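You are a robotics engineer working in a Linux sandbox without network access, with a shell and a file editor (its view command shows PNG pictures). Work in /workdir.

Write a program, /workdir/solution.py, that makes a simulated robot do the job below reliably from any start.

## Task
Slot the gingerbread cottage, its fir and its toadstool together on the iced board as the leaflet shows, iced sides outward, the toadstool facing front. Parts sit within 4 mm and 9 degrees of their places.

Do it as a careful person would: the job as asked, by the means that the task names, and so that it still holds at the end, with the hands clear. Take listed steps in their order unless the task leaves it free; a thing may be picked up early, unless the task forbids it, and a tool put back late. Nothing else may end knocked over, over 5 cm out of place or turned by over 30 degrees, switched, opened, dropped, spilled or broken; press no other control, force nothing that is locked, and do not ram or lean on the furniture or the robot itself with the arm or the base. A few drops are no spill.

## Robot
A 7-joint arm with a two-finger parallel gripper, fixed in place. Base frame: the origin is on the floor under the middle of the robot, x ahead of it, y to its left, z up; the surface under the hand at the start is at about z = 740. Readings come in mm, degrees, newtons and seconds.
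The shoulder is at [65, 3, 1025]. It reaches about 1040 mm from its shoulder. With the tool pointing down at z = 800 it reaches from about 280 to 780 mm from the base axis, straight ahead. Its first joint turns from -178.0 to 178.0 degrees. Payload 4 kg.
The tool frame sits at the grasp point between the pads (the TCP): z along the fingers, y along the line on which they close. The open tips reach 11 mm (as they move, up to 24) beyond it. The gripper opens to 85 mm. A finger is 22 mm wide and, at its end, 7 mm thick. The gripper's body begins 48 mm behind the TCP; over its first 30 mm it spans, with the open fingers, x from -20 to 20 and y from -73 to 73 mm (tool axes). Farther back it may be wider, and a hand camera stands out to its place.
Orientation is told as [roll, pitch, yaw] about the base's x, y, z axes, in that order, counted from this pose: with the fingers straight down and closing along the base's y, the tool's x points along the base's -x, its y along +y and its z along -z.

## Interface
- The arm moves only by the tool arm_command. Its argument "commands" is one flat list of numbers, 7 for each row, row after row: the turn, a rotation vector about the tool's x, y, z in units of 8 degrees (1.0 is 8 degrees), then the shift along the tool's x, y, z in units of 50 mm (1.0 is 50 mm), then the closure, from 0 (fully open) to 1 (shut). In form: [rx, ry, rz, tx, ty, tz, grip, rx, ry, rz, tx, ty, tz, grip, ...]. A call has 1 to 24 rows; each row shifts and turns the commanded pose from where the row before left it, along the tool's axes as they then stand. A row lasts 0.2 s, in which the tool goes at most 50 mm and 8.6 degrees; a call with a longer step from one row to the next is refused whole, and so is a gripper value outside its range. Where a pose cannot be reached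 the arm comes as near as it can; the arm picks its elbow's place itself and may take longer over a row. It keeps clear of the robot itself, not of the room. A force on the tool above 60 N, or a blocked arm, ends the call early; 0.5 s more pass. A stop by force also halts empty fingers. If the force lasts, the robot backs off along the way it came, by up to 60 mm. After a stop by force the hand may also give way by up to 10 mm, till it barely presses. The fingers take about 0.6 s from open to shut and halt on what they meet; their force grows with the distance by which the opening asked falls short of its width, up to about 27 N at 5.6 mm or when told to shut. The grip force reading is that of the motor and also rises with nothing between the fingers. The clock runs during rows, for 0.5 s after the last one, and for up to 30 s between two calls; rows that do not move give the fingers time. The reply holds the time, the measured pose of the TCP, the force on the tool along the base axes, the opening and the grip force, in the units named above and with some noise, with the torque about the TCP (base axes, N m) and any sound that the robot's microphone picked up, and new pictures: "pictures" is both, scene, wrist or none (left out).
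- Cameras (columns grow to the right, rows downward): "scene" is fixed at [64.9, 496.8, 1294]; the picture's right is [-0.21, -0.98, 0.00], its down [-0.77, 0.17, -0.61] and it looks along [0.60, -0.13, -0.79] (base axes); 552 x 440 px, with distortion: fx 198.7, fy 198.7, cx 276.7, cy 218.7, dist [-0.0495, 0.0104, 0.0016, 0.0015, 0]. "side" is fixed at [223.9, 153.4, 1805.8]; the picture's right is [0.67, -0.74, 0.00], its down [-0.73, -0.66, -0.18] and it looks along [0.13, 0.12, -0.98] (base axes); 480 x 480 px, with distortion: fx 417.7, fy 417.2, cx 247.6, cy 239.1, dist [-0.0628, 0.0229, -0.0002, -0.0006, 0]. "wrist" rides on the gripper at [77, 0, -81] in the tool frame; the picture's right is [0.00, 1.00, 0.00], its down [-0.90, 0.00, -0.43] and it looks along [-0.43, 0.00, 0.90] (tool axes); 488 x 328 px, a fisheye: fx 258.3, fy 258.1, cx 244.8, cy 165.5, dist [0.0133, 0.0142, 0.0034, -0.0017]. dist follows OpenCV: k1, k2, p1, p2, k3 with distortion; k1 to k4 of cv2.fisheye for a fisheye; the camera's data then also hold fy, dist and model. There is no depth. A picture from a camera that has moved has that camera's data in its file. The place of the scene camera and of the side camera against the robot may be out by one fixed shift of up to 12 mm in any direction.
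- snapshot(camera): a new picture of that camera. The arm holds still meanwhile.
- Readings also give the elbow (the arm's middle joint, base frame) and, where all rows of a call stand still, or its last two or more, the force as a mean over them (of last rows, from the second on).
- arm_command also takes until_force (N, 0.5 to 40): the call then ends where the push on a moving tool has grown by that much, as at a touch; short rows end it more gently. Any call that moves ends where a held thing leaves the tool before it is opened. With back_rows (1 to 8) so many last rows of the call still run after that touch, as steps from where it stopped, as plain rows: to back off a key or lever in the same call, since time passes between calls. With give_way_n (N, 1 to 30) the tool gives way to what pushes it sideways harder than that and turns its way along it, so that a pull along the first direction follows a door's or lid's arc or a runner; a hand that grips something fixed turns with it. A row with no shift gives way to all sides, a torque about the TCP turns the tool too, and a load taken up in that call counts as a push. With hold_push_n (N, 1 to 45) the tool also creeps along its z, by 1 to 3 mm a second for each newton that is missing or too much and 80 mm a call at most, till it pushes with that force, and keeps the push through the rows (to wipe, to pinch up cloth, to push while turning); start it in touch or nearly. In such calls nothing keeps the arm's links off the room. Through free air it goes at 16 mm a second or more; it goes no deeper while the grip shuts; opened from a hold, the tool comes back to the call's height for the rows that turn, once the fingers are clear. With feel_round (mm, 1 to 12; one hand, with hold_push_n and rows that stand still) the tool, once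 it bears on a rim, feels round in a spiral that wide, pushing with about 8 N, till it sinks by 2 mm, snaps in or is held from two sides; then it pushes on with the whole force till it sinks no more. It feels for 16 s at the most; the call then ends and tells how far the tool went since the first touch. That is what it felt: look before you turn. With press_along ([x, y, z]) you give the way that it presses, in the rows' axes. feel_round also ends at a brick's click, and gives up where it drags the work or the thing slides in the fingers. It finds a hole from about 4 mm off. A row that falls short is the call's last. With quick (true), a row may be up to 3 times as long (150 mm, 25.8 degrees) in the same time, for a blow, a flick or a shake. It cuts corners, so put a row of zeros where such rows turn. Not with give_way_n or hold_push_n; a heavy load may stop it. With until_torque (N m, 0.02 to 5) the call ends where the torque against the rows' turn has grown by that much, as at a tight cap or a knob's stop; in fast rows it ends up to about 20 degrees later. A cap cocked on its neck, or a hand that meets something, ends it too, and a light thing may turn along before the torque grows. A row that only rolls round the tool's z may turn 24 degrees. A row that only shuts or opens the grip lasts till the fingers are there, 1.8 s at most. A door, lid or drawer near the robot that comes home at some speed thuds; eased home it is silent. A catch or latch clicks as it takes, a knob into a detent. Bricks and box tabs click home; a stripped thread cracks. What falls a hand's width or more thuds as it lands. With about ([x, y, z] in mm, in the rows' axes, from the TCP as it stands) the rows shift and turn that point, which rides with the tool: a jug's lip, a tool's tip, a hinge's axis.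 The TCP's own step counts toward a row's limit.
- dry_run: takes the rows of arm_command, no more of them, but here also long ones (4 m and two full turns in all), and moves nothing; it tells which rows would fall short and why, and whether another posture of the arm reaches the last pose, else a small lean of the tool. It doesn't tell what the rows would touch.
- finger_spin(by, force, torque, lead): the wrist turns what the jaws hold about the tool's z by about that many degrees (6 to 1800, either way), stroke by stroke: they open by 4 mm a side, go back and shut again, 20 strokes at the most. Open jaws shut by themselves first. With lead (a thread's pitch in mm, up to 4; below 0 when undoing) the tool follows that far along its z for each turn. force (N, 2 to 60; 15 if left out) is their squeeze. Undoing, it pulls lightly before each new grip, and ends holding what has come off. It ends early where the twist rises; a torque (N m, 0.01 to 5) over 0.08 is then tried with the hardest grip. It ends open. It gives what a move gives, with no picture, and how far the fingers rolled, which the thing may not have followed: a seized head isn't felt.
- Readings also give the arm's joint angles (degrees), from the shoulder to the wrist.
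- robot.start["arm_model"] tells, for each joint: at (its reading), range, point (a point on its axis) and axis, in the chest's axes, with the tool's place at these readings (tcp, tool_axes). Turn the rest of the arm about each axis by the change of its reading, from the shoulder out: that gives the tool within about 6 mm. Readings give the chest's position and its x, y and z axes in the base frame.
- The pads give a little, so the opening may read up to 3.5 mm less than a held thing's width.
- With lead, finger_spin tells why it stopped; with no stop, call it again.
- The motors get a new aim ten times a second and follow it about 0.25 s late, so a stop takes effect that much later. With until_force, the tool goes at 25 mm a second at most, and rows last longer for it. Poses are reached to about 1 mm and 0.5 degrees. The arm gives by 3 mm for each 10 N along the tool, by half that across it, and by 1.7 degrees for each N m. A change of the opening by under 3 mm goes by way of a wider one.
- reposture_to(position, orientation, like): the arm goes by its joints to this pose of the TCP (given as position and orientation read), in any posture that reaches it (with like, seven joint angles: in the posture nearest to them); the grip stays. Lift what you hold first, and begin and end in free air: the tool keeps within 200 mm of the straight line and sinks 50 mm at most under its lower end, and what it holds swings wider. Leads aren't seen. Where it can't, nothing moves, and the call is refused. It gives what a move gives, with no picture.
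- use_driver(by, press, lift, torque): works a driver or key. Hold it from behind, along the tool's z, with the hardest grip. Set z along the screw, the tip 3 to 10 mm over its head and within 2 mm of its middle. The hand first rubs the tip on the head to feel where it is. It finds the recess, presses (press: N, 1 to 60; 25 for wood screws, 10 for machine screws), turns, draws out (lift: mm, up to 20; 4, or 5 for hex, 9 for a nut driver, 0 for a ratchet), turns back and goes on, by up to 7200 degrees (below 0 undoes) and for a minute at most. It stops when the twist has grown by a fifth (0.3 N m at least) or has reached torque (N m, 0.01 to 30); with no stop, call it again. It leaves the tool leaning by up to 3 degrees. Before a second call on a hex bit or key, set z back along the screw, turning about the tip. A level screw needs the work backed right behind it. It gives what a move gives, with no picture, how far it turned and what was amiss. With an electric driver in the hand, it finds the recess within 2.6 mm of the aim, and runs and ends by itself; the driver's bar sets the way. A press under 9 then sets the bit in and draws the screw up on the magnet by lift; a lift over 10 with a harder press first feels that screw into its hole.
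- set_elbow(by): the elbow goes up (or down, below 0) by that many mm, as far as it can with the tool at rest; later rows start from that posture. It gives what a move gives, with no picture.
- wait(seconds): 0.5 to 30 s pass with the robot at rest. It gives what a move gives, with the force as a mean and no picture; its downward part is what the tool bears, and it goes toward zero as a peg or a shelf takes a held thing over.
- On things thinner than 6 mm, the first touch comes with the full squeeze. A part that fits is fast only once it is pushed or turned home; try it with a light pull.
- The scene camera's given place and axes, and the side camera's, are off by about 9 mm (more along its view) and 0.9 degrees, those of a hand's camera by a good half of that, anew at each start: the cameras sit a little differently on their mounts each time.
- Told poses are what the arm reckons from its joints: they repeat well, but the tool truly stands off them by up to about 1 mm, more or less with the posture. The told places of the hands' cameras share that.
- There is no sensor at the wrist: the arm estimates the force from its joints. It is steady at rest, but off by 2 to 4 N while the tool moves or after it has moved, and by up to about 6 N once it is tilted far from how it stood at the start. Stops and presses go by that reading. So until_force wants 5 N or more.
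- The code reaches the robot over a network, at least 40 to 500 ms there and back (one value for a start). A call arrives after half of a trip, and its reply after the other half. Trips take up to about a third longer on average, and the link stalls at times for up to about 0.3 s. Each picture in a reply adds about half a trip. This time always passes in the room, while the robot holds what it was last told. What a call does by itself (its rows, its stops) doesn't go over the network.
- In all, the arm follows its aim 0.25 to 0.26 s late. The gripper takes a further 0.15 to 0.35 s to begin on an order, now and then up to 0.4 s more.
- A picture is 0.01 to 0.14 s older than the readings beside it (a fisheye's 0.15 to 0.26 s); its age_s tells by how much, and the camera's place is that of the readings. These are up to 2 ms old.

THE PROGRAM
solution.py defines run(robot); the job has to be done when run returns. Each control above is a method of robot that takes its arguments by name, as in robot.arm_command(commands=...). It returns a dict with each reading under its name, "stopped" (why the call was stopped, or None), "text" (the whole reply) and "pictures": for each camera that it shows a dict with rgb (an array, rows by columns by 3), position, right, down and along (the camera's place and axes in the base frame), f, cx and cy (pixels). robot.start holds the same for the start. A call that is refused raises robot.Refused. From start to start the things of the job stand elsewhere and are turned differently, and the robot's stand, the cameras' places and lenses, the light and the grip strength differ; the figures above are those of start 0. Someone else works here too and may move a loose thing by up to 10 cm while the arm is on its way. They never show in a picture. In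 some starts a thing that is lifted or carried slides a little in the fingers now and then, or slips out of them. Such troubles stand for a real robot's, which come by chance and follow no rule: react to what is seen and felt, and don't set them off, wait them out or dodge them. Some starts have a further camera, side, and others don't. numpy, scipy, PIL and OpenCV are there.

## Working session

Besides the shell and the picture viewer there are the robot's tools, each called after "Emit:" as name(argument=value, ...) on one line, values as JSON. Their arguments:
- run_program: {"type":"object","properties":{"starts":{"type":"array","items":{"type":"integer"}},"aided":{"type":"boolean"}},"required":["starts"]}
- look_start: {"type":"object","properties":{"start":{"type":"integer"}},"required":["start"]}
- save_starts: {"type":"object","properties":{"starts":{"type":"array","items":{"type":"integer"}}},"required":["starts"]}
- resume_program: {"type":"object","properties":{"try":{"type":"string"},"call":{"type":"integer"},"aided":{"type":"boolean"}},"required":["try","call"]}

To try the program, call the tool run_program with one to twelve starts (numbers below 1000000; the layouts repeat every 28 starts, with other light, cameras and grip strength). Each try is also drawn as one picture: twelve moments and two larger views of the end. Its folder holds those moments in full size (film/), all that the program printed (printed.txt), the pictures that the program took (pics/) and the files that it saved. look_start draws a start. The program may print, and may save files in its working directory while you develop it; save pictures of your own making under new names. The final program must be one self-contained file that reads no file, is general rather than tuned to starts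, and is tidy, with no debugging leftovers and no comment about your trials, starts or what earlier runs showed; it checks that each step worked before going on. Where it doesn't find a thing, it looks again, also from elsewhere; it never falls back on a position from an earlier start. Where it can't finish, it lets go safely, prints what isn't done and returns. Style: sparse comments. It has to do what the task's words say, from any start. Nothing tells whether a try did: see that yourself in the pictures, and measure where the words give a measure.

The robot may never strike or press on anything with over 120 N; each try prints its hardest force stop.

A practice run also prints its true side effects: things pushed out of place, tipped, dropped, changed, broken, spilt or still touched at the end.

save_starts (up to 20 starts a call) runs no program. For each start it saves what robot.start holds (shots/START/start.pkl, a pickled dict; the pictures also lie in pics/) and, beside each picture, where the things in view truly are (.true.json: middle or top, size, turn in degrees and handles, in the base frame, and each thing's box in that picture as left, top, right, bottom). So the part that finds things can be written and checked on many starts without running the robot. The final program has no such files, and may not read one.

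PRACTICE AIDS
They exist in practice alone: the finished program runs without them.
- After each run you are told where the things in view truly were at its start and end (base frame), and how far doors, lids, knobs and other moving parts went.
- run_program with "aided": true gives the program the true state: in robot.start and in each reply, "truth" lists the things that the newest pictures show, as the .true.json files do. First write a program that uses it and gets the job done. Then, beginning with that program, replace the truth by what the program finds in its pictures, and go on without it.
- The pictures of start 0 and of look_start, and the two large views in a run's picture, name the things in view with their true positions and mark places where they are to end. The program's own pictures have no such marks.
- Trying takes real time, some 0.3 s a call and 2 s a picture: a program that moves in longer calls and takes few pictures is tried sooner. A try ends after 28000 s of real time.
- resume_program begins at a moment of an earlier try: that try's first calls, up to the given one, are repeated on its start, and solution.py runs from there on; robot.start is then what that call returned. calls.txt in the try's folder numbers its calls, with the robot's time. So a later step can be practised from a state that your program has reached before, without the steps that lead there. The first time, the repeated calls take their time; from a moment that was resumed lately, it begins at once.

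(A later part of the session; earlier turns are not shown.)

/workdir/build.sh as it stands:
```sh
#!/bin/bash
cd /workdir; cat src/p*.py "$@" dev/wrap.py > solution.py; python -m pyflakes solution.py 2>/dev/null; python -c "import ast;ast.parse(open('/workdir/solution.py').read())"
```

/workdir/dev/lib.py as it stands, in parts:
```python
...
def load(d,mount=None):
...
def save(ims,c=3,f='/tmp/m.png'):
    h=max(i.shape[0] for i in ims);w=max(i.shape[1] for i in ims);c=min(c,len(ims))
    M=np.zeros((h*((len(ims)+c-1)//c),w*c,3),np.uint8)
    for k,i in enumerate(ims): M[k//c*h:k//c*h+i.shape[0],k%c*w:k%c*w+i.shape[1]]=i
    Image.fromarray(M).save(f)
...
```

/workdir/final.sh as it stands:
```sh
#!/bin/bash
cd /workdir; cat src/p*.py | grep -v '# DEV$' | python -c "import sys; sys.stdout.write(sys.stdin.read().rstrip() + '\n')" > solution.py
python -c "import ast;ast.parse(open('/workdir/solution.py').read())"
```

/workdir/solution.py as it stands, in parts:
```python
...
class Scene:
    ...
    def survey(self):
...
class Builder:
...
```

Emit:
run_program(starts=[126,127,128,129,130,131,132,133,134,135,136,137])

```text
start 126: the program ran to its end; ended at 732 s after 402 calls; force stops 0; side effects: none; picture: runs/033_start126/film.png
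truly, at the start (base frame, mm): iced cottage board middle [314.0, 413.0, 748.0], turned 71.0 degrees; gingerbread wall middle [141.0, 546.0, 785.0], turned -20.0 degrees; gingerbread gable middle [175.0, 640.0, 799.0], turned -20.0 degrees; gingerbread roof panel middle [400.0, 198.0, 751.0], turned -16.0 degrees; gingerbread wall middle [158.0, 593.0, 785.0], turned -20.0 degrees; gingerbread gable middle [192.0, 687.0, 799.0], turned -20.0 degrees; gingerbread roof panel middle [514.0, 295.0, 751.0], turned -150.0 degrees; wafer roll middle [606.0, 70.0, 746.0], turned 41.0 degrees; toadstool biscuit middle [555.0, 124.0, 779.0], turned -47.0 degrees; short fir biscuit middle [592.0, 158.0, 787.0], turned -47.0 degrees; pointed fir biscuit middle [628.0, 192.0, 795.0], turned -47.0 degrees; short biscuit rack middle [573.0, 141.0, 750.0], turned -47.0 degrees; upper fountain column middle [684.0, -101.0, 779.0], turned -45.0 degrees; lower fountain column middle [733.0, -172.0, 787.0], turned -45.0 degrees
truly, at the end (base frame, mm): iced cottage board middle [314.0, 413.0, 748.0], turned 71.0 degrees; gingerbread wall middle [286.0, 332.0, 781.0], turned -18.0 degrees; gingerbread gable middle [337.0, 358.0, 805.0], turned 71.0 degrees; gingerbread roof panel middle [285.0, 335.0, 838.0], turned 72.0 degrees; gingerbread wall middle [312.0, 408.0, 781.0], turned 162.0 degrees; gingerbread gable middle [261.0, 383.0, 805.0], turned -109.0 degrees; gingerbread roof panel middle [311.0, 407.0, 838.0], turned -108.0 degrees; wafer roll middle [299.0, 371.0, 863.0], turned 162.0 degrees; toadstool biscuit middle [389.0, 478.0, 775.0], turned 71.0 degrees; short fir biscuit middle [308.0, 504.0, 783.0], turned 71.0 degrees; pointed fir biscuit middle [307.0, 505.0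, 801.0], turned 161.0 degrees; long biscuit rack middle [167.0, 616.0, 750.0], turned -20.0 degrees; cottage leaflet middle [513.0, 598.0, 873.0], turned -45.0 degrees
All parts are in place.

start 127: the program ran to its end; ended at 858 s after 429 calls; force stops 0; side effects: none; picture: runs/033_start127/film.png
truly, at the start (base frame, mm): iced cottage board middle [482.0, 259.0, 748.0], turned -175.0 degrees; gingerbread wall middle [416.0, 525.0, 785.0], turned -119.0 degrees; gingerbread gable middle [503.0, 476.0, 799.0], turned -119.0 degrees; gingerbread roof panel middle [401.0, 21.0, 751.0], turned -77.0 degrees; gingerbread wall middle [460.0, 500.0, 785.0], turned -119.0 degrees; gingerbread gable middle [547.0, 451.0, 799.0], turned -119.0 degrees; gingerbread roof panel middle [560.0, 3.0, 751.0], turned -9.0 degrees; wafer roll middle [416.0, 172.0, 762.0], turned 79.0 degrees; toadstool biscuit middle [431.0, -138.0, 779.0], turned -111.0 degrees; short fir biscuit middle [478.0, -156.0, 787.0], turned -111.0 degrees; pointed fir biscuit middle [524.0, -174.0, 795.0], turned -111.0 degrees; long biscuit rack middle [481.0, 488.0, 750.0], turned -119.0 degrees
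truly, at the end (base frame, mm): iced cottage board middle [482.0, 259.0, 748.0], turned -175.0 degrees; gingerbread wall middle [567.0, 266.0, 781.0], turned 95.0 degrees; gingerbread gable middle [523.0, 303.0, 805.0], turned -175.0 degrees; gingerbread roof panel middle [565.0, 266.0, 838.0], turned 5.0 degrees; gingerbread wall middle [487.0, 260.0, 781.0], turned -85.0 degrees; gingerbread gable middle [530.0, 223.0, 805.0], turned 5.0 degrees; gingerbread roof panel middle [489.0, 260.0, 838.0], turned 5.0 degrees; wafer roll middle [527.0, 261.0, 863.0], turned 95.0 degrees; toadstool biscuit middle [393.0, 301.0, 775.0], turned -174.0 degrees; short fir biscuit middle [401.0, 216.0, 783.0], turned 5.0 degrees; pointed fir biscuit middle [401.0, 216.0, 801.0], turned -85.0 degrees; long biscuit rack middle [481.0, 488.0, 750.0], turned -119.0 degrees; cottage leaflet middle [742.0, 273.0, 873.0], turned -93.0 degrees
All parts are in place.

start 128: the program ran to its end; ended at 705 s after 445 calls; force stops 0; side effects: none; picture: runs/033_start128/film.png
truly, at the start (base frame, mm): iced cottage board middle [276.0, 481.0, 748.0], turned -125.0 degrees; gingerbread wall middle [43.0, 601.0, 785.0], turned -52.0 degrees; gingerbread gable middle [122.0, 662.0, 799.0], turned -52.0 degrees; gingerbread roof panel middle [374.0, 305.0, 751.0], turned 151.0 degrees; gingerbread wall middle [82.0, 631.0, 785.0], turned -52.0 degrees; gingerbread gable middle [162.0, 693.0, 799.0], turned -52.0 degrees; gingerbread roof panel middle [560.0, 420.0, 751.0], turned -45.0 degrees; wafer roll middle [477.0, 83.0, 746.0], turned 84.0 degrees; toadstool biscuit middle [575.0, 171.0, 779.0], turned -29.0 degrees; short fir biscuit middle [599.0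, 214.0, 787.0], turned -29.0 degrees; pointed fir biscuit middle [624.0, 258.0, 795.0], turned -29.0 degrees; long biscuit rack middle [102.0, 647.0, 750.0], turned -52.0 degrees
truly, at the end (base frame, mm): iced cottage board middle [276.0, 481.0, 748.0], turned -125.0 degrees; gingerbread wall middle [324.0, 551.0, 781.0], turned 145.0 degrees; gingerbread gable middle [268.0, 540.0, 805.0], turned -125.0 degrees; gingerbread roof panel middle [279.0, 486.0, 838.0], turned -125.0 degrees; gingerbread wall middle [278.0, 485.0, 781.0], turned -35.0 degrees; gingerbread gable middle [334.0, 494.0, 805.0], turned 55.0 degrees; gingerbread roof panel middle [323.0, 548.0, 838.0], turned -125.0 degrees; wafer roll middle [302.0, 516.0, 863.0], turned 145.0 degrees; toadstool biscuit middle [187.0, 439.0, 775.0], turned -125.0 degrees; short fir biscuit middle [257.0, 391.0, 783.0], turned 55.0 degrees; pointed fir biscuit middle [257.0, 391.0, 801.0], turned -34.0 degrees; long biscuit rack middle [102.0, 647.0, 750.0], turned -52.0 degrees; cottage leaflet middle [413.0, 738.0, 873.0], turned -49.0 degrees
All parts are in place.

start 129: the program ran to its end; ended at 736 s after 410 calls; force stops 0; side effects: none; picture: runs/033_start129/film.png
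truly, at the start (base frame, mm): iced cottage board middle [288.0, 412.0, 748.0], turned 18.0 degrees; gingerbread wall middle [124.0, 546.0, 785.0], turned -10.0 degrees; gingerbread gable middle [141.0, 645.0, 799.0], turned -10.0 degrees; gingerbread roof panel middle [374.0, 163.0, 751.0], turned -65.0 degrees; gingerbread wall middle [133.0, 596.0, 785.0], turned -10.0 degrees; gingerbread gable middle [150.0, 694.0, 799.0], turned -10.0 degrees; gingerbread roof panel middle [469.0, 270.0, 751.0], turned -152.0 degrees; wafer roll middle [667.0, 91.0, 746.0], turned 2.0 degrees; toadstool biscuit middle [635.0, 184.0, 779.0], turned -29.0 degrees; short fir biscuit middle [659.0, 228.0, 787.0], turned -29.0 degrees; pointed fir biscuit middle [683.0, 271.0, 795.0], turned -29.0 degrees; short biscuit rack middle [647.0, 206.0, 750.0], turned -29.0 degrees; cottage leaflet middle [496.0, 605.0, 873.0], turned -46.0 degrees
truly, at the end (base frame, mm): iced cottage board middle [288.0, 412.0, 748.0], turned 18.0 degrees; gingerbread wall middle [207.0, 385.0, 781.0], turned -72.0 degrees; gingerbread gable middle [257.0, 360.0, 805.0], turned 18.0 degrees; gingerbread roof panel middle [208.0, 386.0, 838.0], turned -162.0 degrees; gingerbread wall middle [283.0, 410.0, 781.0], turned 108.0 degrees; gingerbread gable middle [232.0, 436.0, 805.0], turned -162.0 degrees; gingerbread roof panel middle [281.0, 409.0, 838.0], turned -162.0 degrees; wafer roll middle [245.0, 397.0, 863.0], turned 108.0 degrees; toadstool biscuit middle [384.0, 390.0, 775.0], turned 18.0 degrees; short fir biscuit middle [357.0, 471.0, 783.0], turned 18.0 degrees; pointed fir biscuit middle [358.0, 470.0, 801.0], turned 108.0 degrees; long biscuit rack middle [137.0, 620.0, 750.0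], turned -10.0 degrees; cottage leaflet middle [496.0, 605.0, 873.0], turned -46.0 degrees
All parts are in place.

start 130: the program ran to its end; ended at 763 s after 432 calls; force stops 0; side effects: none; picture: runs/033_start130/film.png
truly, at the start (base frame, mm): iced cottage board middle [323.0, 361.0, 748.0], turned 50.0 degrees; gingerbread wall middle [126.0, 579.0, 785.0], turned -53.0 degrees; gingerbread gable middle [206.0, 639.0, 799.0], turned -53.0 degrees; gingerbread roof panel middle [406.0, 146.0, 751.0], turned -34.0 degrees; gingerbread wall middle [166.0, 609.0, 785.0], turned -53.0 degrees; gingerbread gable middle [246.0, 669.0, 799.0], turned -53.0 degrees; gingerbread roof panel middle [729.0, 261.0, 751.0], turned 44.0 degrees; wafer roll middle [561.0, -26.0, 746.0], turned -70.0 degrees; toadstool biscuit middle [595.0, 93.0, 779.0], turned -45.0 degrees; short fir biscuit middle [631.0, 129.0, 787.0], turned -45.0 degrees; pointed fir biscuit middle [666.0, 164.0, 795.0], turned -45.0 degrees; long biscuit rack middle [186.0, 624.0, 750.0], turned -53.0 degrees; cottage leaflet middle [549.0, 511.0, 873.0], turned -41.0 degrees
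truly, at the end (base frame, mm): iced cottage board middle [323.0, 361.0, 748.0], turned 50.0 degrees; gingerbread wall middle [268.0, 295.0, 781.0], turned -40.0 degrees; gingerbread gable middle [263.0, 352.0, 805.0], turned -130.0 degrees; gingerbread roof panel middle [269.0, 297.0, 838.0], turned 49.0 degrees; gingerbread wall middle [320.0, 356.0, 781.0], turned 140.0 degrees; gingerbread gable middle [324.0, 300.0, 805.0], turned 50.0 degrees; gingerbread roof panel middle [318.0, 356.0, 838.0], turned 49.0 degrees; wafer roll middle [293.0, 327.0, 863.0], turned -41.0 degrees; toadstool biscuit middle [416.0, 393.0, 775.0], turned 50.0 degrees; short fir biscuit middle [350.0, 449.0, 783.0], turned 50.0 degrees; pointed fir biscuit middle [350.0, 448.0, 801.0], turned 140.0 degrees; cottage leaflet middle [549.0, 511.0, 873.0], turned -41.0 degrees; long biscuit rack middle [186.0, 624.0, 750.0], turned -53.0 degrees
All parts are in place.

start 131: the program ran to its end; ended at 691 s after 429 calls; force stops 0; side effects: none; picture: runs/033_start131/film.png
truly, at the start (base frame, mm): iced cottage board middle [361.0, 328.0, 748.0], turned -140.0 degrees; gingerbread wall middle [57.0, 482.0, 785.0], turned -45.0 degrees; gingerbread gable middle [127.0, 553.0, 799.0], turned -45.0 degrees; gingerbread roof panel middle [407.0, 134.0, 751.0], turned -43.0 degrees; gingerbread wall middle [92.0, 517.0, 785.0], turned -45.0 degrees; gingerbread gable middle [162.0, 589.0, 799.0], turned -45.0 degrees; gingerbread roof panel middle [545.0, 221.0, 751.0], turned 7.0 degrees; wafer roll middle [523.0, 7.0, 756.0], turned 52.0 degrees; toadstool biscuit middle [610.0, 96.0, 779.0], turned -46.0 degrees; short fir biscuit middle [646.0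, 131.0, 787.0], turned -46.0 degrees; pointed fir biscuit middle [682.0, 166.0, 795.0], turned -46.0 degrees; short biscuit rack middle [628.0, 113.0, 750.0], turned -46.0 degrees; upper fountain column middle [719.0, -136.0, 779.0], turned -45.0 degrees
truly, at the end (base frame, mm): iced cottage board middle [361.0, 328.0, 748.0], turned -140.0 degrees; gingerbread wall middle [426.0, 382.0, 781.0], turned 130.0 degrees; gingerbread gable middle [370.0, 387.0, 805.0], turned -140.0 degrees; gingerbread roof panel middle [367.0, 332.0, 838.0], turned -141.0 degrees; gingerbread wall middle [364.0, 331.0, 781.0], turned -50.0 degrees; gingerbread gable middle [421.0, 326.0, 805.0], turned 40.0 degrees; gingerbread roof panel middle [425.0, 381.0, 838.0], turned 39.0 degrees; wafer roll middle [396.0, 356.0, 863.0], turned -51.0 degrees; toadstool biscuit middle [264.0, 312.0, 775.0], turned -140.0 degrees; short fir biscuit middle [318.0, 246.0, 783.0], turned 40.0 degrees; pointed fir biscuit middle [318.0, 246.0, 801.0], turned -50.0 degrees; cottage leaflet middle [532.0, 574.0, 873.0], turned -45.0 degrees; long biscuit rack middle [109.0, 535.0, 750.0], turned -45.0 degrees
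All parts are in place.

start 132: the program ran to its end; ended at 649 s after 400 calls; force stops 0; side effects: none; picture: runs/033_start132/film.png
truly, at the start (base frame, mm): iced cottage board middle [235.0, 459.0, 748.0], turned 30.0 degrees; gingerbread wall middle [1.0, 583.0, 785.0], turned -49.0 degrees; gingerbread gable middle [76.0, 648.0, 799.0], turned -49.0 degrees; gingerbread roof panel middle [343.0, 250.0, 751.0], turned -137.0 degrees; gingerbread wall middle [38.0, 615.0, 785.0], turned -49.0 degrees; gingerbread gable middle [114.0, 681.0, 799.0], turned -49.0 degrees; gingerbread roof panel middle [499.0, 295.0, 751.0], turned -64.0 degrees; wafer roll middle [442.0, 425.0, 746.0], turned 40.0 degrees; toadstool biscuit middle [594.0, 191.0, 779.0], turned -31.0 degrees; short fir biscuit middle [620.0, 234.0, 787.0], turned -31.0 degrees; pointed fir biscuit middle [645.0, 276.0, 795.0], turned -31.0 degrees; short biscuit rack middle [607.0, 212.0, 750.0], turned -31.0 degrees; cottage leaflet middle [478.0, 633.0, 873.0], turned -45.0 degrees
truly, at the end (base frame, mm): iced cottage board middle [235.0, 459.0, 748.0], turned 30.0 degrees; gingerbread wall middle [161.0, 416.0, 781.0], turned -60.0 degrees; gingerbread gable middle [176.0, 471.0, 805.0], turned -150.0 degrees; gingerbread roof panel middle [163.0, 417.0, 838.0], turned -150.0 degrees; gingerbread wall middle [231.0, 457.0, 781.0], turned 121.0 degrees; gingerbread gable middle [216.0, 402.0, 805.0], turned 30.0 degrees; gingerbread roof panel middle [229.0, 455.0, 838.0], turned -150.0 degrees; wafer roll middle [196.0, 436.0, 863.0], turned 120.0 degrees; toadstool biscuit middle [334.0, 459.0, 775.0], turned 30.0 degrees; short fir biscuit middle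 [290.0, 532.0, 783.0], turned 30.0 degrees; pointed fir biscuit middle [290.0, 531.0, 801.0], turned 120.0 degrees; long biscuit rack middle [57.0, 632.0, 750.0], turned -49.0 degrees; cottage leaflet middle [478.0, 633.0, 873.0], turned -45.0 degrees
All parts are in place.

start 133: the program ran to its end; ended at 901 s after 501 calls; force stops 0; side effects: none; picture: runs/033_start133/film.png
truly, at the start (base frame, mm): iced cottage board middle [300.0, 430.0, 748.0], turned 131.0 degrees; gingerbread wall middle [39.0, 539.0, 785.0], turned -48.0 degrees; gingerbread gable middle [113.0, 606.0, 799.0], turned -48.0 degrees; gingerbread roof panel middle [453.0, 166.0, 751.0], turned -48.0 degrees; gingerbread wall middle [76.0, 573.0, 785.0], turned -48.0 degrees; gingerbread gable middle [150.0, 640.0, 799.0], turned -48.0 degrees; gingerbread roof panel middle [714.0, 367.0, 751.0], turned -169.0 degrees; wafer roll middle [372.0, 494.0, 760.0], turned -127.0 degrees; toadstool biscuit middle [591.0, 86.0, 779.0], turned -40.0 degrees; short fir biscuit middle [622.0, 124.0, 787.0], turned -40.0 degrees; pointed fir biscuit middle [654.0, 163.0, 795.0], turned -40.0 degrees; cottage leaflet middle [513.0, 598.0, 873.0], turned -45.0 degrees; short biscuit rack middle [606.0, 105.0, 750.0], turned -40.0 degrees
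truly, at the end (base frame, mm): iced cottage board middle [300.0, 430.0, 748.0], turned 131.0 degrees; gingerbread wall middle [303.0, 426.0, 781.0], turned -138.0 degrees; gingerbread gable middle [359.0, 423.0, 805.0], turned 131.0 degrees; gingerbread roof panel middle [304.0, 425.0, 838.0], turned 132.0 degrees; gingerbread wall middle [356.0, 366.0, 781.0], turned 41.0 degrees; gingerbread gable middle [300.0, 369.0, 805.0], turned -49.0 degrees; gingerbread roof panel middle [355.0, 368.0, 838.0], turned 132.0 degrees; wafer roll middle [329.0, 396.0, 863.0], turned -138.0 degrees; toadstool biscuit middle [281.0, 527.0, 775.0], turned 131.0 degrees; short fir biscuit middle [217.0, 471.0, 783.0], turned 132.0 degrees; pointed fir biscuit middle [218.0, 470.0, 801.0], turned 42.0 degrees; long biscuit rack middle [94.0, 589.0, 750.0], turned -48.0 degrees; cottage leaflet middle [513.0, 598.0, 873.0], turned -45.0 degrees
All parts are in place.

start 134: the program ran to its end; ended at 814 s after 413 calls; force stops 0; side effects: none; picture: runs/033_start134/film.png
truly, at the start (base frame, mm): iced cottage board middle [373.0, 500.0, 748.0], turned -117.0 degrees; gingerbread wall middle [155.0, 626.0, 785.0], turned -26.0 degrees; gingerbread gable middle [199.0, 716.0, 799.0], turned -26.0 degrees; gingerbread roof panel middle [446.0, 255.0, 751.0], turned -164.0 degrees; gingerbread wall middle [177.0, 671.0, 785.0], turned -26.0 degrees; gingerbread gable middle [221.0, 761.0, 799.0], turned -26.0 degrees; gingerbread roof panel middle [560.0, 357.0, 751.0], turned -65.0 degrees; wafer roll middle [491.0, 465.0, 746.0], turned 49.0 degrees; toadstool biscuit middle [640.0, 258.0, 779.0], turned -43.0 degrees; short fir biscuit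 middle [674.0, 295.0, 787.0], turned -43.0 degrees; pointed fir biscuit middle [708.0, 332.0, 795.0], turned -43.0 degrees; short biscuit rack middle [657.0, 277.0, 750.0], turned -43.0 degrees; upper fountain column middle [719.0, 5.0, 779.0], turned -45.0 degrees
truly, at the end (base frame, mm): iced cottage board middle [373.0, 500.0, 748.0], turned -117.0 degrees; gingerbread wall middle [412.0, 576.0, 781.0], turned 153.0 degrees; gingerbread gable middle [429.0, 522.0, 805.0], turned 63.0 degrees; gingerbread roof panel middle [375.0, 507.0, 838.0], turned -117.0 degrees; gingerbread wall middle [376.0, 505.0, 781.0], turned -27.0 degrees; gingerbread gable middle [358.0, 559.0, 805.0], turned -117.0 degrees; gingerbread roof panel middle [411.0, 574.0, 838.0], turned 63.0 degrees; wafer roll middle [393.0, 540.0, 863.0], turned 153.0 degrees; toadstool biscuit middle [290.0, 448.0, 775.0], turned -117.0 degrees; short fir biscuit middle [366.0, 409.0, 783.0], turned 62.0 degrees; pointed fir biscuit middle [366.0, 409.0, 801.0], turned -27.0 degrees; cottage leaflet middle [549.0, 704.0, 873.0], turned -45.0 degrees; long biscuit rack middle [188.0, 693.0, 750.0], turned -26.0 degrees
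All parts are in place.

start 135: the program ran to its end; ended at 712 s after 432 calls; force stops 0; side effects: none; picture: runs/033_start135/film.png
truly, at the start (base frame, mm): iced cottage board middle [354.0, 493.0, 748.0], turned 48.0 degrees; gingerbread wall middle [229.0, 594.0, 785.0], turned -14.0 degrees; gingerbread gable middle [253.0, 691.0, 799.0], turned -14.0 degrees; gingerbread roof panel middle [486.0, 307.0, 751.0], turned -42.0 degrees; gingerbread wall middle [241.0, 643.0, 785.0], turned -14.0 degrees; gingerbread gable middle [265.0, 740.0, 799.0], turned -14.0 degrees; gingerbread roof panel middle [600.0, 410.0, 751.0], turned -129.0 degrees; wafer roll middle [735.0, 296.0, 746.0], turned 129.0 degrees; toadstool biscuit middle [571.0, 152.0, 779.0], turned -59.0 degrees; short fir biscuit middle [614.0, 178.0, 787.0], turned -59.0 degrees; pointed fir biscuit middle [657.0, 204.0, 795.0], turned -59.0 degrees; short biscuit rack middle [592.0, 165.0, 750.0], turned -59.0 degrees; upper fountain column middle [754.0, -30.0, 779.0], turned -45.0 degrees; lower fountain column middle [804.0, -101.0, 787.0], turned -45.0 degrees
truly, at the end (base frame, mm): iced cottage board middle [354.0, 493.0, 748.0], turned 48.0 degrees; gingerbread wall middle [297.0, 430.0, 781.0], turned -42.0 degrees; gingerbread gable middle [354.0, 433.0, 805.0], turned 47.0 degrees; gingerbread roof panel middle [298.0, 431.0, 838.0], turned -132.0 degrees; gingerbread wall middle [351.0, 489.0, 781.0], turned 138.0 degrees; gingerbread gable middle [295.0, 486.0, 805.0], turned -132.0 degrees; gingerbread roof panel middle [350.0, 488.0, 838.0], turned -132.0 degrees; wafer roll middle [324.0, 460.0, 863.0], turned -42.0 degrees; toadstool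 biscuit middle [450.0, 522.0, 775.0], turned 48.0 degrees; short fir biscuit middle [386.0, 579.0, 783.0], turned 48.0 degrees; pointed fir biscuit middle [386.0, 579.0, 801.0], turned 138.0 degrees; long biscuit rack middle [247.0, 667.0, 750.0], turned -14.0 degrees; cottage leaflet middle [559.0, 682.0, 873.0], turned -46.0 degrees
All parts are in place.

start 136: the program ran to its end; ended at 735 s after 470 calls; force stops 0; side effects: none; picture: runs/033_start136/film.png
truly, at the start (base frame, mm): iced cottage board middle [191.0, 483.0, 748.0], turned 12.0 degrees; gingerbread wall middle [-40.0, 661.0, 785.0], turned -67.0 degrees; gingerbread gable middle [52.0, 699.0, 799.0], turned -67.0 degrees; gingerbread roof panel middle [309.0, 242.0, 751.0], turned 54.0 degrees; gingerbread wall middle [6.0, 680.0, 785.0], turned -67.0 degrees; gingerbread gable middle [98.0, 718.0, 799.0], turned -67.0 degrees; gingerbread roof panel middle [492.0, 454.0, 751.0], turned -95.0 degrees; wafer roll middle [244.0, 379.0, 746.0], turned -1.0 degrees; toadstool biscuit middle [407.0, 171.0, 779.0], turned -43.0 degrees; short fir biscuit middle [441.0, 207.0, 787.0], turned -43.0 degrees; pointed fir biscuit middle [476.0, 244.0, 795.0], turned -43.0 degrees; long biscuit rack middle [29.0, 689.0, 750.0], turned -67.0 degrees
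truly, at the end (base frame, mm): iced cottage board middle [191.0, 483.0, 748.0], turned 12.0 degrees; gingerbread wall middle [108.0, 466.0, 781.0], turned -78.0 degrees; gingerbread gable middle [155.0, 435.0, 805.0], turned 12.0 degrees; gingerbread roof panel middle [110.0, 466.0, 838.0], turned -168.0 degrees; gingerbread wall middle [186.0, 482.0, 781.0], turned 102.0 degrees; gingerbread gable middle [138.0, 513.0, 805.0], turned -168.0 degrees; gingerbread roof panel middle [184.0, 482.0, 838.0], turned -168.0 degrees; wafer roll middle [146.0, 475.0, 863.0], turned -78.0 degrees; toadstool biscuit middle [283.0, 451.0, 775.0], turned 12.0 degrees; short fir biscuit middle [266.0, 535.0, 783.0], turned 12.0 degrees; pointed fir biscuit middle [266.0, 535.0, 801.0], turned -78.0 degrees; long biscuit rack middle [29.0, 689.0, 750.0], turned -67.0 degrees; cottage leaflet middle [335.0, 746.0, 873.0], turned -47.0 degrees
All parts are in place.

start 137: the program ran to its end; ended at 152 s after 75 calls; force stops 0; side effects: none; picture: runs/033_start137/film.png
truly, at the start (base frame, mm): iced cottage board middle [558.0, 122.0, 748.0], turned -143.0 degrees; gingerbread wall middle [525.0, 404.0, 785.0], turned -94.0 degrees; gingerbread gable middle [625.0, 396.0, 799.0], turned -94.0 degrees; gingerbread roof panel middle [493.0, -161.0, 751.0], turned -2.0 degrees; gingerbread wall middle [575.0, 400.0, 785.0], turned -94.0 degrees; gingerbread gable middle [675.0, 392.0, 799.0], turned -94.0 degrees; gingerbread roof panel middle [625.0, -107.0, 751.0], turned -112.0 degrees; wafer roll middle [505.0, -356.0, 746.0], turned 141.0 degrees; toadstool biscuit middle [615.0, -288.0, 779.0], turned -96.0 degrees; short fir biscuit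 middle [664.0, -293.0, 787.0], turned -96.0 degrees; pointed fir biscuit middle [714.0, -297.0, 795.0], turned -96.0 degrees; long biscuit rack middle [600.0, 398.0, 750.0], turned -94.0 degrees; cottage leaflet middle [829.0, 103.0, 873.0], turned -90.0 degrees
truly, at the end (base frame, mm): iced cottage board middle [558.0, 122.0, 748.0], turned -143.0 degrees; gingerbread wall middle [525.0, 404.0, 785.0], turned -94.0 degrees; gingerbread gable middle [625.0, 396.0, 799.0], turned -94.0 degrees; gingerbread roof panel middle [493.0, -161.0, 751.0], turned -2.0 degrees; gingerbread wall middle [575.0, 400.0, 785.0], turned -94.0 degrees; gingerbread gable middle [675.0, 392.0, 799.0], turned -94.0 degrees; gingerbread roof panel middle [625.0, -107.0, 751.0], turned -112.0 degrees; wafer roll middle [505.0, -356.0, 746.0], turned 141.0 degrees; toadstool biscuit middle [615.0, -288.0, 779.0], turned -96.0 degrees; short fir biscuit middle [664.0, -293.0, 787.0], turned -96.0 degrees; pointed fir biscuit middle [714.0, -297.0, 795.0], turned -96.0 degrees; short biscuit rack middle [639.0, -290.0, 750.0], turned -96.0 degrees; upper fountain column middle [462.0, -505.0, 779.0], turned -90.0 degrees
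Stopped: the parts in the short rack cannot be made out
Not in place: wall, wall, gable, gable, roof panel, roof panel, wafer roll, short fir, pointed fir, toadstool.
```

```bash
cd /workdir && cp solution.py /tmp/solution_033.py && cp -r src /tmp/src_033; ls runs/033_start137 runs/033_start137/pics | head -100; ls dev
```

```text
runs/033_start137:
calls.txt
film
film.png
pics
printed.txt
solution.py

runs/033_start137/pics:
000_scene.json
000_scene.png
000_side.json
000_side.png
000_wrist.json
000_wrist.png
005_wrist.json
005_wrist.png
007_wrist.json
007_wrist.png
010_wrist.json
010_wrist.png
012_wrist.json
012_wrist.png
014_wrist.json
014_wrist.png
017_wrist.json
017_wrist.png
019_wrist.json
019_wrist.png
023_wrist.json
023_wrist.png
025_wrist.json
025_wrist.png
028_wrist.json
028_wrist.png
030_wrist.json
030_wrist.png
033_wrist.json
033_wrist.png
035_wrist.json
035_wrist.png
038_wrist.json
038_wrist.png
040_wrist.json
040_wrist.png
043_wrist.json
043_wrist.png
045_wrist.json
045_wrist.png
048_wrist.json
048_wrist.png
050_wrist.json
050_wrist.png
054_wrist.json
054_wrist.png
057_wrist.json
057_wrist.png
059_wrist.json
059_wrist.png
062_wrist.json
062_wrist.png
064_wrist.json
064_wrist.png
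067_wrist.json
067_wrist.png
069_wrist.json
069_wrist.png
072_wrist.json
072_wrist.png
074_wrist.json
074_wrist.png
077_wrist.json
077_wrist.png
079_wrist.json
079_wrist.png
082_wrist.json
082_wrist.png
084_wrist.json
084_wrist.png
086_wrist.json
086_wrist.png
089_wrist.json
089_wrist.png
091_wrist.json
091_wrist.png
base0.py
brief.py
cal0.py
cal6.npy
cal6f.npy
collect.py
e_air.py
e_body.py
e_grip.py
e_grip2.py
e_grip3.py
e_land.py
e_peck.py
e_peck2.py
e_survey.py
e_wait.py
ed.py
exp_head.py
leaf.py
lib.py
lint.py
mk_fits.py
mk_sweeps.py
mont.py
r1.py
r2.py
show.py
showlog.py
sum.py
t1.py
t2.py
t3.py
t4.py
t5.py
t_across.py
t_bias.py
t_block.py
t_far.py
t_find3.py
t_find4.py
t_find5.py
t_fits.py
t_fits2.py
t_force.py
t_gamma.py
t_land.py
t_lay.py
t_obst.py
t_plan.py
t_rack.py
t_slid3.py
t_slide.py
t_slot.py
t_slots.py
t_stray.py
t_wafer2.py
t_wafer3.py
t_wafer4.py
t_wafer5.py
t_wafer6.py
t_wafer7.py
t_win.py
t_win2.py
t_win3.py
tf.sh
vis0.py
wrap.py
```

View /workdir/runs/033_start137/film.png

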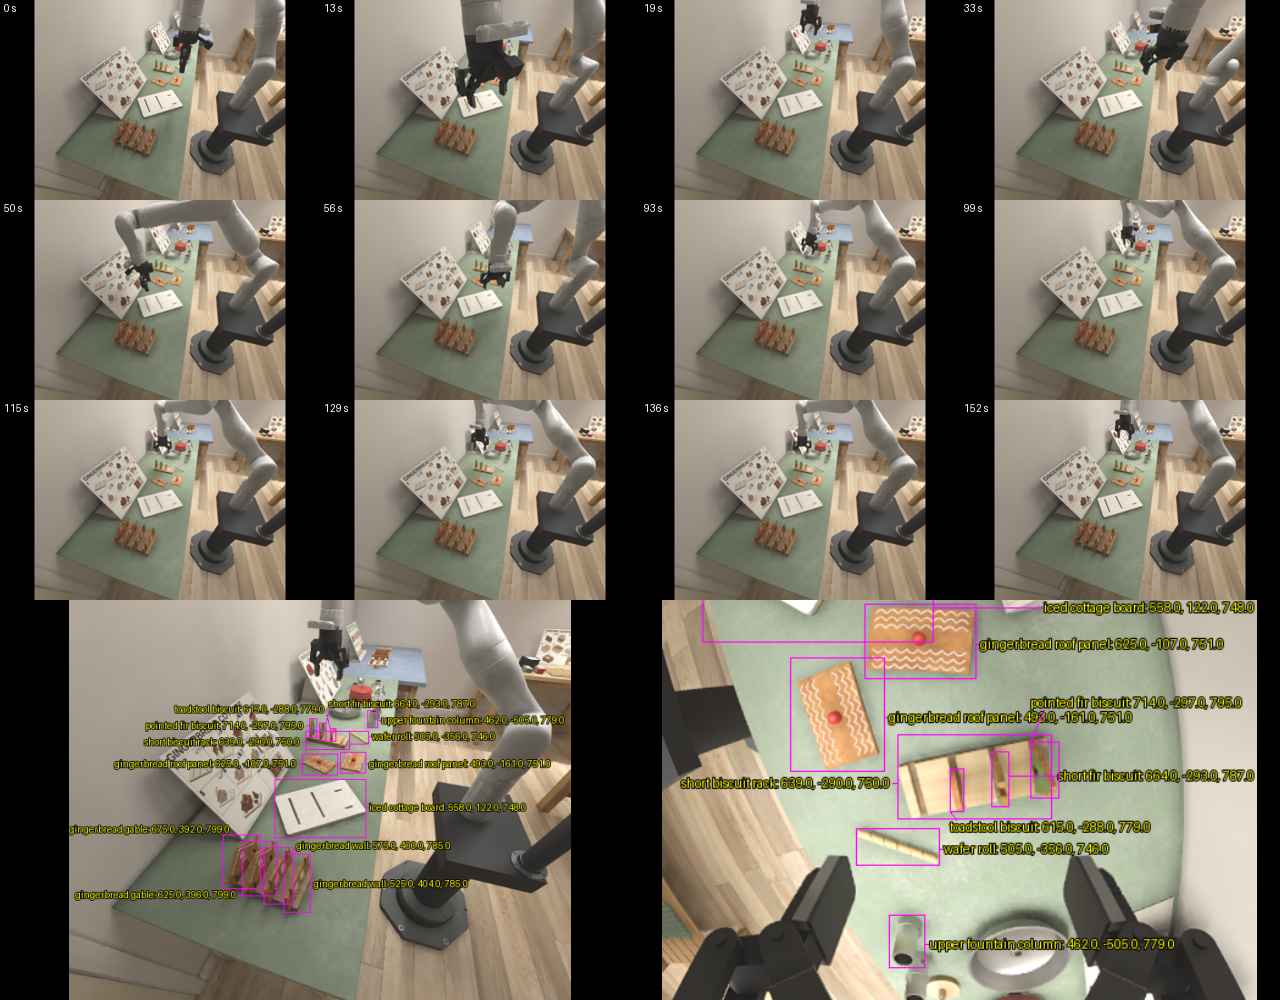

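```bash
cd /workdir
cat > /tmp/only_survey.py <<'EOF'


def run(robot):
    builder = Builder(robot)
    try:
        builder.scene.survey()
    except Trouble as t:
        print('TROUBLE', t)
    for t in builder.scene.things: print(t.shape.name, t.middle)
EOF
./build.sh /tmp/only_survey.py; cat dev/show.py
```

```text
from lib import *
import argparse
ap=argparse.ArgumentParser(); ap.add_argument('run'); ap.add_argument('k',nargs='+',type=int); ap.add_argument('-c',type=int,default=2); ap.add_argument('-s',type=float,default=1.6); ap.add_argument('--crop',default=''); ap.add_argument('-n',action='store_true')
a=ap.parse_args(); V=load2(a.run)
save([draw(V[k],[] if a.n else V[k].things,a.s,mask=not a.n,crop=[int(x) for x in a.crop.split(',')] if a.crop else None,label=k) for k in a.k],a.c)
```

Emit:
run_program(starts=[137])

```text
start 137: the program ran to its end; ended at 108 s after 50 calls; force stops 0; side effects: none; picture: runs/034_start137/film.png
truly, at the start (base frame, mm): iced cottage board middle [558.0, 122.0, 748.0], turned -143.0 degrees; gingerbread wall middle [525.0, 404.0, 785.0], turned -94.0 degrees; gingerbread gable middle [625.0, 396.0, 799.0], turned -94.0 degrees; gingerbread roof panel middle [493.0, -161.0, 751.0], turned -2.0 degrees; gingerbread wall middle [575.0, 400.0, 785.0], turned -94.0 degrees; gingerbread gable middle [675.0, 392.0, 799.0], turned -94.0 degrees; gingerbread roof panel middle [625.0, -107.0, 751.0], turned -112.0 degrees; wafer roll middle [505.0, -356.0, 746.0], turned 141.0 degrees; toadstool biscuit middle [615.0, -288.0, 779.0], turned -96.0 degrees; short fir biscuit middle [664.0, -293.0, 787.0], turned -96.0 degrees; pointed fir biscuit middle [714.0, -297.0, 795.0], turned -96.0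 degrees; long biscuit rack middle [600.0, 398.0, 750.0], turned -94.0 degrees; cottage leaflet middle [829.0, 103.0, 873.0], turned -90.0 degrees
truly, at the end (base frame, mm): iced cottage board middle [558.0, 122.0, 748.0], turned -143.0 degrees; gingerbread wall middle [525.0, 404.0, 785.0], turned -94.0 degrees; gingerbread gable middle [625.0, 396.0, 799.0], turned -94.0 degrees; gingerbread roof panel middle [493.0, -161.0, 751.0], turned -2.0 degrees; gingerbread wall middle [575.0, 400.0, 785.0], turned -94.0 degrees; gingerbread gable middle [675.0, 392.0, 799.0], turned -94.0 degrees; gingerbread roof panel middle [625.0, -107.0, 751.0], turned -112.0 degrees; wafer roll middle [505.0, -356.0, 746.0], turned 141.0 degrees; toadstool biscuit middle [615.0, -288.0, 779.0], turned -96.0 degrees; short fir biscuit middle [664.0, -293.0, 787.0], turned -96.0 degrees; pointed fir biscuit middle [714.0, -297.0, 795.0], turned -96.0 degrees; long biscuit rack middle [600.0, 398.0, 750.0], turned -94.0 degrees; cottage leaflet middle [829.0, 103.0, 873.0], turned -90.0 degrees
```

```bash
cd /workdir && cp /tmp/solution_033.py solution.py; grep -v "^ *\[pic" runs/034_start137/out.txt | cut -c1-420; cut -c1-150 runs/033_start137/calls.txt | sed -n 30,75p; cat dev/lib.py
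```

```text
   find board [557.19 123.71 745.84] 0.96 0.95
   find board [557.28 123.78 745.76] 0.96 0.54
   find board [518.27  93.83 746.05] 0.81 0.38
   find board [518.26  93.9  745.75] 0.81 0.46
   find leaflet [802.45 105.13 872.33] 0.96 0.98
   find leaflet [797.37 117.83 884.33] 0.82 0.7
calibrate 6 [ 0.73  0.61 -2.16 -0.33 -0.04  0.03  0.86  2.24  2.05 -0.08  0.06] 0.9622356495468278
   find short rack [ 651.09 -291.03  751.01] 0.78 0.63
   find short rack [ 687.34 -294.6   751.01] 0.77 0.65
   find short rack [ 701.79 -296.24  750.73] 0.72 0.51
   find short rack [ 616.15 -287.69  750.68] 0.69 0.66
   find short rack [ 615.26 -101.22  749.29] 0.67 0.44
   find short rack [-196.84 -303.18  749.93] 0.66 0.43
   find long rack [598.99 397.83 748.77] 0.73 0.83
   find long rack [598.99 397.83 748.77] 0.73 0.83
   find long rack [596.06 364.72 749.34] 0.65 0.52
   find long rack [596.06 364.72 749.34] 0.65 0.52
   find long rack [601.68 433.17 749.75] 0.63 0.48
   find long rack [601.49 430.52 749.39] 0.63 0.49
   find long rack [548.56 401.62 749.18] 0.63 0.59
   find long rack [548.58 401.63 749.16] 0.63 0.61
   find long rack [648.17 394.12 749.11] 0.63 0.66
   find long rack [648.17 394.12 749.11] 0.63 0.66
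   find long rack [648.23 419.43 750.14] 0.58 0.32
   find long rack [648.23 419.42 750.14] 0.58 0.32
   find roof panel [ 625.25 -106.94  742.33] 0.9 0.95
   find roof panel [ 492.29 -160.75  742.94] 0.88 0.88
   find roof panel [ 623.41 -105.91  756.72] 0.75 0.57
   find roof panel [ 493.72 -162.4   758.36] 0.71 0.44
   find roof panel [ 492.29 -160.75  742.94] 0.88 0.88
   find roof panel [ 623.41 -105.91  756.72] 0.75 0.57
   find roof panel [ 493.72 -162.4   758.36] 0.71 0.44
stock {(0, 'toadstool'): 0.46, (0, 'pointed fir'): 0.75, (0, 'short fir'): 0.43, (1, 'toadstool'): 0.51, (1, 'pointed fir'): 0.46, (1, 'short fir'): 0.77, (2, 'toadstool'): 0.85, (2, 'pointed fir'): 0.38, (2, 'short fir'): 0.31, (3, 'toadstool'): 0.4, (3, 'pointed fir'): 0.35, (3, 'short fir'): 0.34} [0.75 0.8  0.84]
   icing pointed fir [0.15 0.82] 26
   icing short fir [0.15 0.68] 28
   icing toadstool [0.02 0.15] 31
stock {(0, 'wall'): 0.42, (0, 'gable'): 0.74, (1, 'wall'): 0.38, (1, 'gable'): 0.79, (2, 'wall'): 0.76, (2, 'gable'): 0.3, (3, 'wall'): 0.84, (3, 'gable'): 0.28} [0.77 0.78 0.78 0.85]
   icing gable [0.15 0.31] 40
   icing gable [0.07 0.27] 43
   icing wall [0.07 0.3 ] 46
   icing wall [0.04 0.15] 49
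   find wafer roll [ 503.47 -355.7   749.62] 0.8 0.96
   find wafer roll [ 521.77 -370.49  748.87] 0.72 0.74
   find wafer roll [ 472.92 -331.38  749.02] 0.71 0.59
   find wafer roll [ 566.9  -258.04  756.26] 0.79 0.49
   find wafer roll [ 562.32 -303.13  756.13] 0.75 0.56
   find wafer roll [512.64 402.45 760.09] 0.7 0.73
   find wafer roll [-229.7  -332.59  762.52] 0.7 0.67
   find wafer roll [ 560.19 -226.09  758.16] 0.69 0.33
   find wafer roll [-337.31  111.29  762.51] 0.69 0.52
board [557.87 121.4  747.88]
leaflet [802.45 105.13 872.33]
short rack [ 639.39 -290.29  749.35]
long rack [600.21 397.87 749.07]
roof panel [ 625.25 -106.94  742.33]
roof panel [ 492.29 -160.75  742.94]
pointed fir [ 713.52 -297.53  794.33]
short fir [ 664.35 -292.58  786.56]
toadstool [ 614.32 -287.82  778.24]
gable [674.15 392.46 799.68]
gable [624.78 396.39 799.61]
wall [575.3  400.32 785.24]
wall [525.37 404.1  785.58]
wafer roll [ 503.47 -355.7   749.62]
cpu 39 pics 23
30 50.2 s arm_command
31 50.2 s snapshot
32 52.9 s arm_command
33 52.9 s snapshot
34 55.6 s arm_command
35 55.6 s snapshot
36 57.3 s arm_command
37 57.3 s snapshot
38 85.6 s arm_command
39 85.7 s snapshot
40 87.6 s arm_command
41 87.6 s snapshot
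42 93.2 s arm_command
43 95.2 s arm_command
44 95.3 s snapshot
45 98.8 s arm_command
46 98.8 s snapshot
47 102.7 s arm_command
48 102.8 s snapshot
49 106.6 s arm_command
50 106.7 s snapshot
51 109.6 s arm_command
52 109.7 s snapshot
53 114.8 s arm_command
54 114.8 s snapshot
55 117.5 s arm_command
56 117.6 s snapshot
57 120.8 s arm_command
58 120.9 s snapshot
59 124.8 s arm_command
60 124.8 s snapshot
61 128.7 s arm_command
62 128.7 s snapshot
63 131.7 s arm_command
64 131.7 s snapshot
65 136.4 s arm_command
66 136.5 s snapshot
67 139.2 s arm_command
68 139.2 s snapshot
69 142.2 s arm_command
70 142.3 s snapshot
71 146.2 s arm_command
72 146.2 s snapshot
73 150.1 s arm_command
74 150.2 s snapshot
75 152.5 s arm_command
import glob,json,pickle,os,sys
for f in sorted(glob.glob('/workdir/src/p*.py')): exec(compile(open(f).read(),f,'exec'))
from PIL import Image
np.set_printoptions(suppress=True,precision=2,linewidth=200)
def load(d,mount=None):
    mount=np.zeros(6) if mount is None else mount
    P=json.load(open(d+'/pics.json')); F=sorted(glob.glob(d+'/pics/*_wrist.png'),key=lambda f:int(os.path.basename(f).split('_')[0]))[1:]
    V=[]; cast=np.zeros(2)
    for p,f in zip(P,F):
        j=json.load(open(f[:-3]+'json')); j['rgb']=np.array(Image.open(f).convert('RGB'))
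        v=View(j,frame(*p['position'],*p['orientation'])@DOWN,p['width'],mount,cast); v.meta=p; V.append(v)
    cast[:]=table_tint(V[:8])
    return V,mount
NAMES={'iced cottage board':BOARD,'gingerbread wall':WALL,'gingerbread gable':GABLE,'gingerbread roof panel':ROOF,'wafer roll':WAFER,'toadstool biscuit':TOADSTOOL,'short fir biscuit':SHORT_FIR,'pointed fir biscuit':POINTED_FIR,'long biscuit rack':LONG_RACK,'short biscuit rack':SHORT_RACK,'cottage leaflet':LEAFLET}
def from_truth(T):
    out=[]
    for t in T:
        s=NAMES.get(t['name']); x,y,z=t['centre']; a=t['yaw']
        if s is None: continue
        if s is BOARD: p=frame(x,y,756,yaw=a)
        elif s is ROOF: p=frame(x,y,743.5,yaw=a)
        elif s is WAFER: p=frame(x,y,z,yaw=a)
        elif s is LEAFLET: p=frame(x,y,740,yaw=a)@frame(y=-96,roll=62)
        elif s in (LONG_RACK,SHORT_RACK): p=frame(x,y,740,yaw=a+90)@UPRIGHT
        else: p=frame(x,y,750,yaw=a)@UPRIGHT
        out.append(Thing(s,p))
    return out
def draw(v,things,s=2,mask=True,crop=None,label=''):
    im=cv2.resize(v.rgb,None,fx=s,fy=s,interpolation=cv2.INTER_CUBIC)
    if mask:
        c,_=cv2.findContours(cv2.resize(v.clear,None,fx=s,fy=s,interpolation=cv2.INTER_NEAREST),cv2.RETR_LIST,cv2.CHAIN_APPROX_NONE); cv2.drawContours(im,c,-1,(255,0,255),1)
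    for t in things:
        for p in Edges(t,v,things,2).pixels: cv2.circle(im,tuple(np.round((p+.5)*s-.5).astype(int).tolist()),1 if s>=2 else 0,(0,255,255) if t.shape is not BOARD else (0,0,255),-1)
    if crop: im=im[int(crop[1]*s):int(crop[3]*s),int(crop[0]*s):int(crop[2]*s)]
    im=np.ascontiguousarray(im[::-1,::-1]); cv2.putText(im,str(label),(3,12),0,.45,(255,255,0))
    return im
def save(ims,c=3,f='/tmp/m.png'):
    h=max(i.shape[0] for i in ims);w=max(i.shape[1] for i in ims);c=min(c,len(ims))
    M=np.zeros((h*((len(ims)+c-1)//c),w*c,3),np.uint8)
    for k,i in enumerate(ims): M[k//c*h:k//c*h+i.shape[0],k%c*w:k%c*w+i.shape[1]]=i
    Image.fromarray(M).save(f)
SH={s.name:s for s in NAMES.values()}
def load2(d):
    d=glob.glob('/workdir/runs/'+d)[0] if not os.path.exists(d) else d
    L=json.load(open(d+'/looks.json')); V,m=load(d,np.array(L[-1]['mount']))
    for v,l in zip(V,L):
        v.things=[Thing(SH[n],np.array(p)) for n,p,h in l['things']]; v.held=next((t for t,x in zip(v.things,l['things']) if x[2]),None)
    return V
```

```bash
cd /workdir; md5sum solution.py /tmp/solution_033.py; cat runs/033_start137/pics/048_wrist.json; echo; cat runs/034_start137/pics/048_wrist.json; echo; python - <<'EOF'
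import json
P=json.load(open('runs/034_start137/pics.json')); print(P[17])
EOF
cat > dev/t_137.py <<'EOF'
from lib import *
d='/workdir/runs/033_start137'
F=sorted(glob.glob(d+'/pics/*_wrist.png'))[1:]
ims=[]
for k,f in enumerate(F):
    if k>=17:
        im=np.ascontiguousarray(np.array(Image.open(f).convert('RGB'))[::-1,::-1]); cv2.putText(im,str(k),(3,14),0,.55,(255,255,0),2); ims.append(im)
save(ims,3)
EOF
PYTHONPATH=dev python dev/t_137.py
```

```text
8575af8d0f082329e3f0bf9e08c26b85  solution.py
8575af8d0f082329e3f0bf9e08c26b85  /tmp/solution_033.py
{"position": [728.2, -202.2, 990.7], "right": [0.7615, -0.6482, 0.0022], "down": [-0.5683, -0.6659, 0.4833], "along": [-0.3118, -0.3694, -0.8754], "f": 258.3, "cx": 244.8, "cy": 165.5, "fy": 258.1, "dist": [0.0133, 0.0142, 0.0034, -0.0017], "model": "fisheye", "age_s": 0.216}
{"position": [714.7, -152.7, 973.9], "right": [0.9838, -0.1791, 0.0026], "down": [-0.1452, -0.7885, 0.5976], "along": [-0.1049, -0.5884, -0.8017], "f": 258.3, "cx": 244.8, "cy": 165.5, "fy": 258.1, "dist": [0.0133, 0.0142, 0.0034, -0.0017], "model": "fisheye", "age_s": 0.236}
{'call': 39, 'width': 85.2, 'position': [697.0, -242.0, 908.7], 'orientation': [0.2, -11.2, -100.4], 'truth': None}Traceback (most recent call last):
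  File "/workdir/dev/t_137.py", line 1, in <module>
    from lib import *
  File "/workdir/dev/lib.py", line 2, in <module>
    for f in sorted(glob.glob('/workdir/src/p*.py')): exec(compile(open(f).read(),f,'exec'))
                                                      ~~~~^^^^^^^^^^^^^^^^^^^^^^^^^^^^^^^^^^
  File "/workdir/src/p1_geom.py", line 10, in <module>
    import cv2
ModuleNotFoundError: No module named 'cv2'
```

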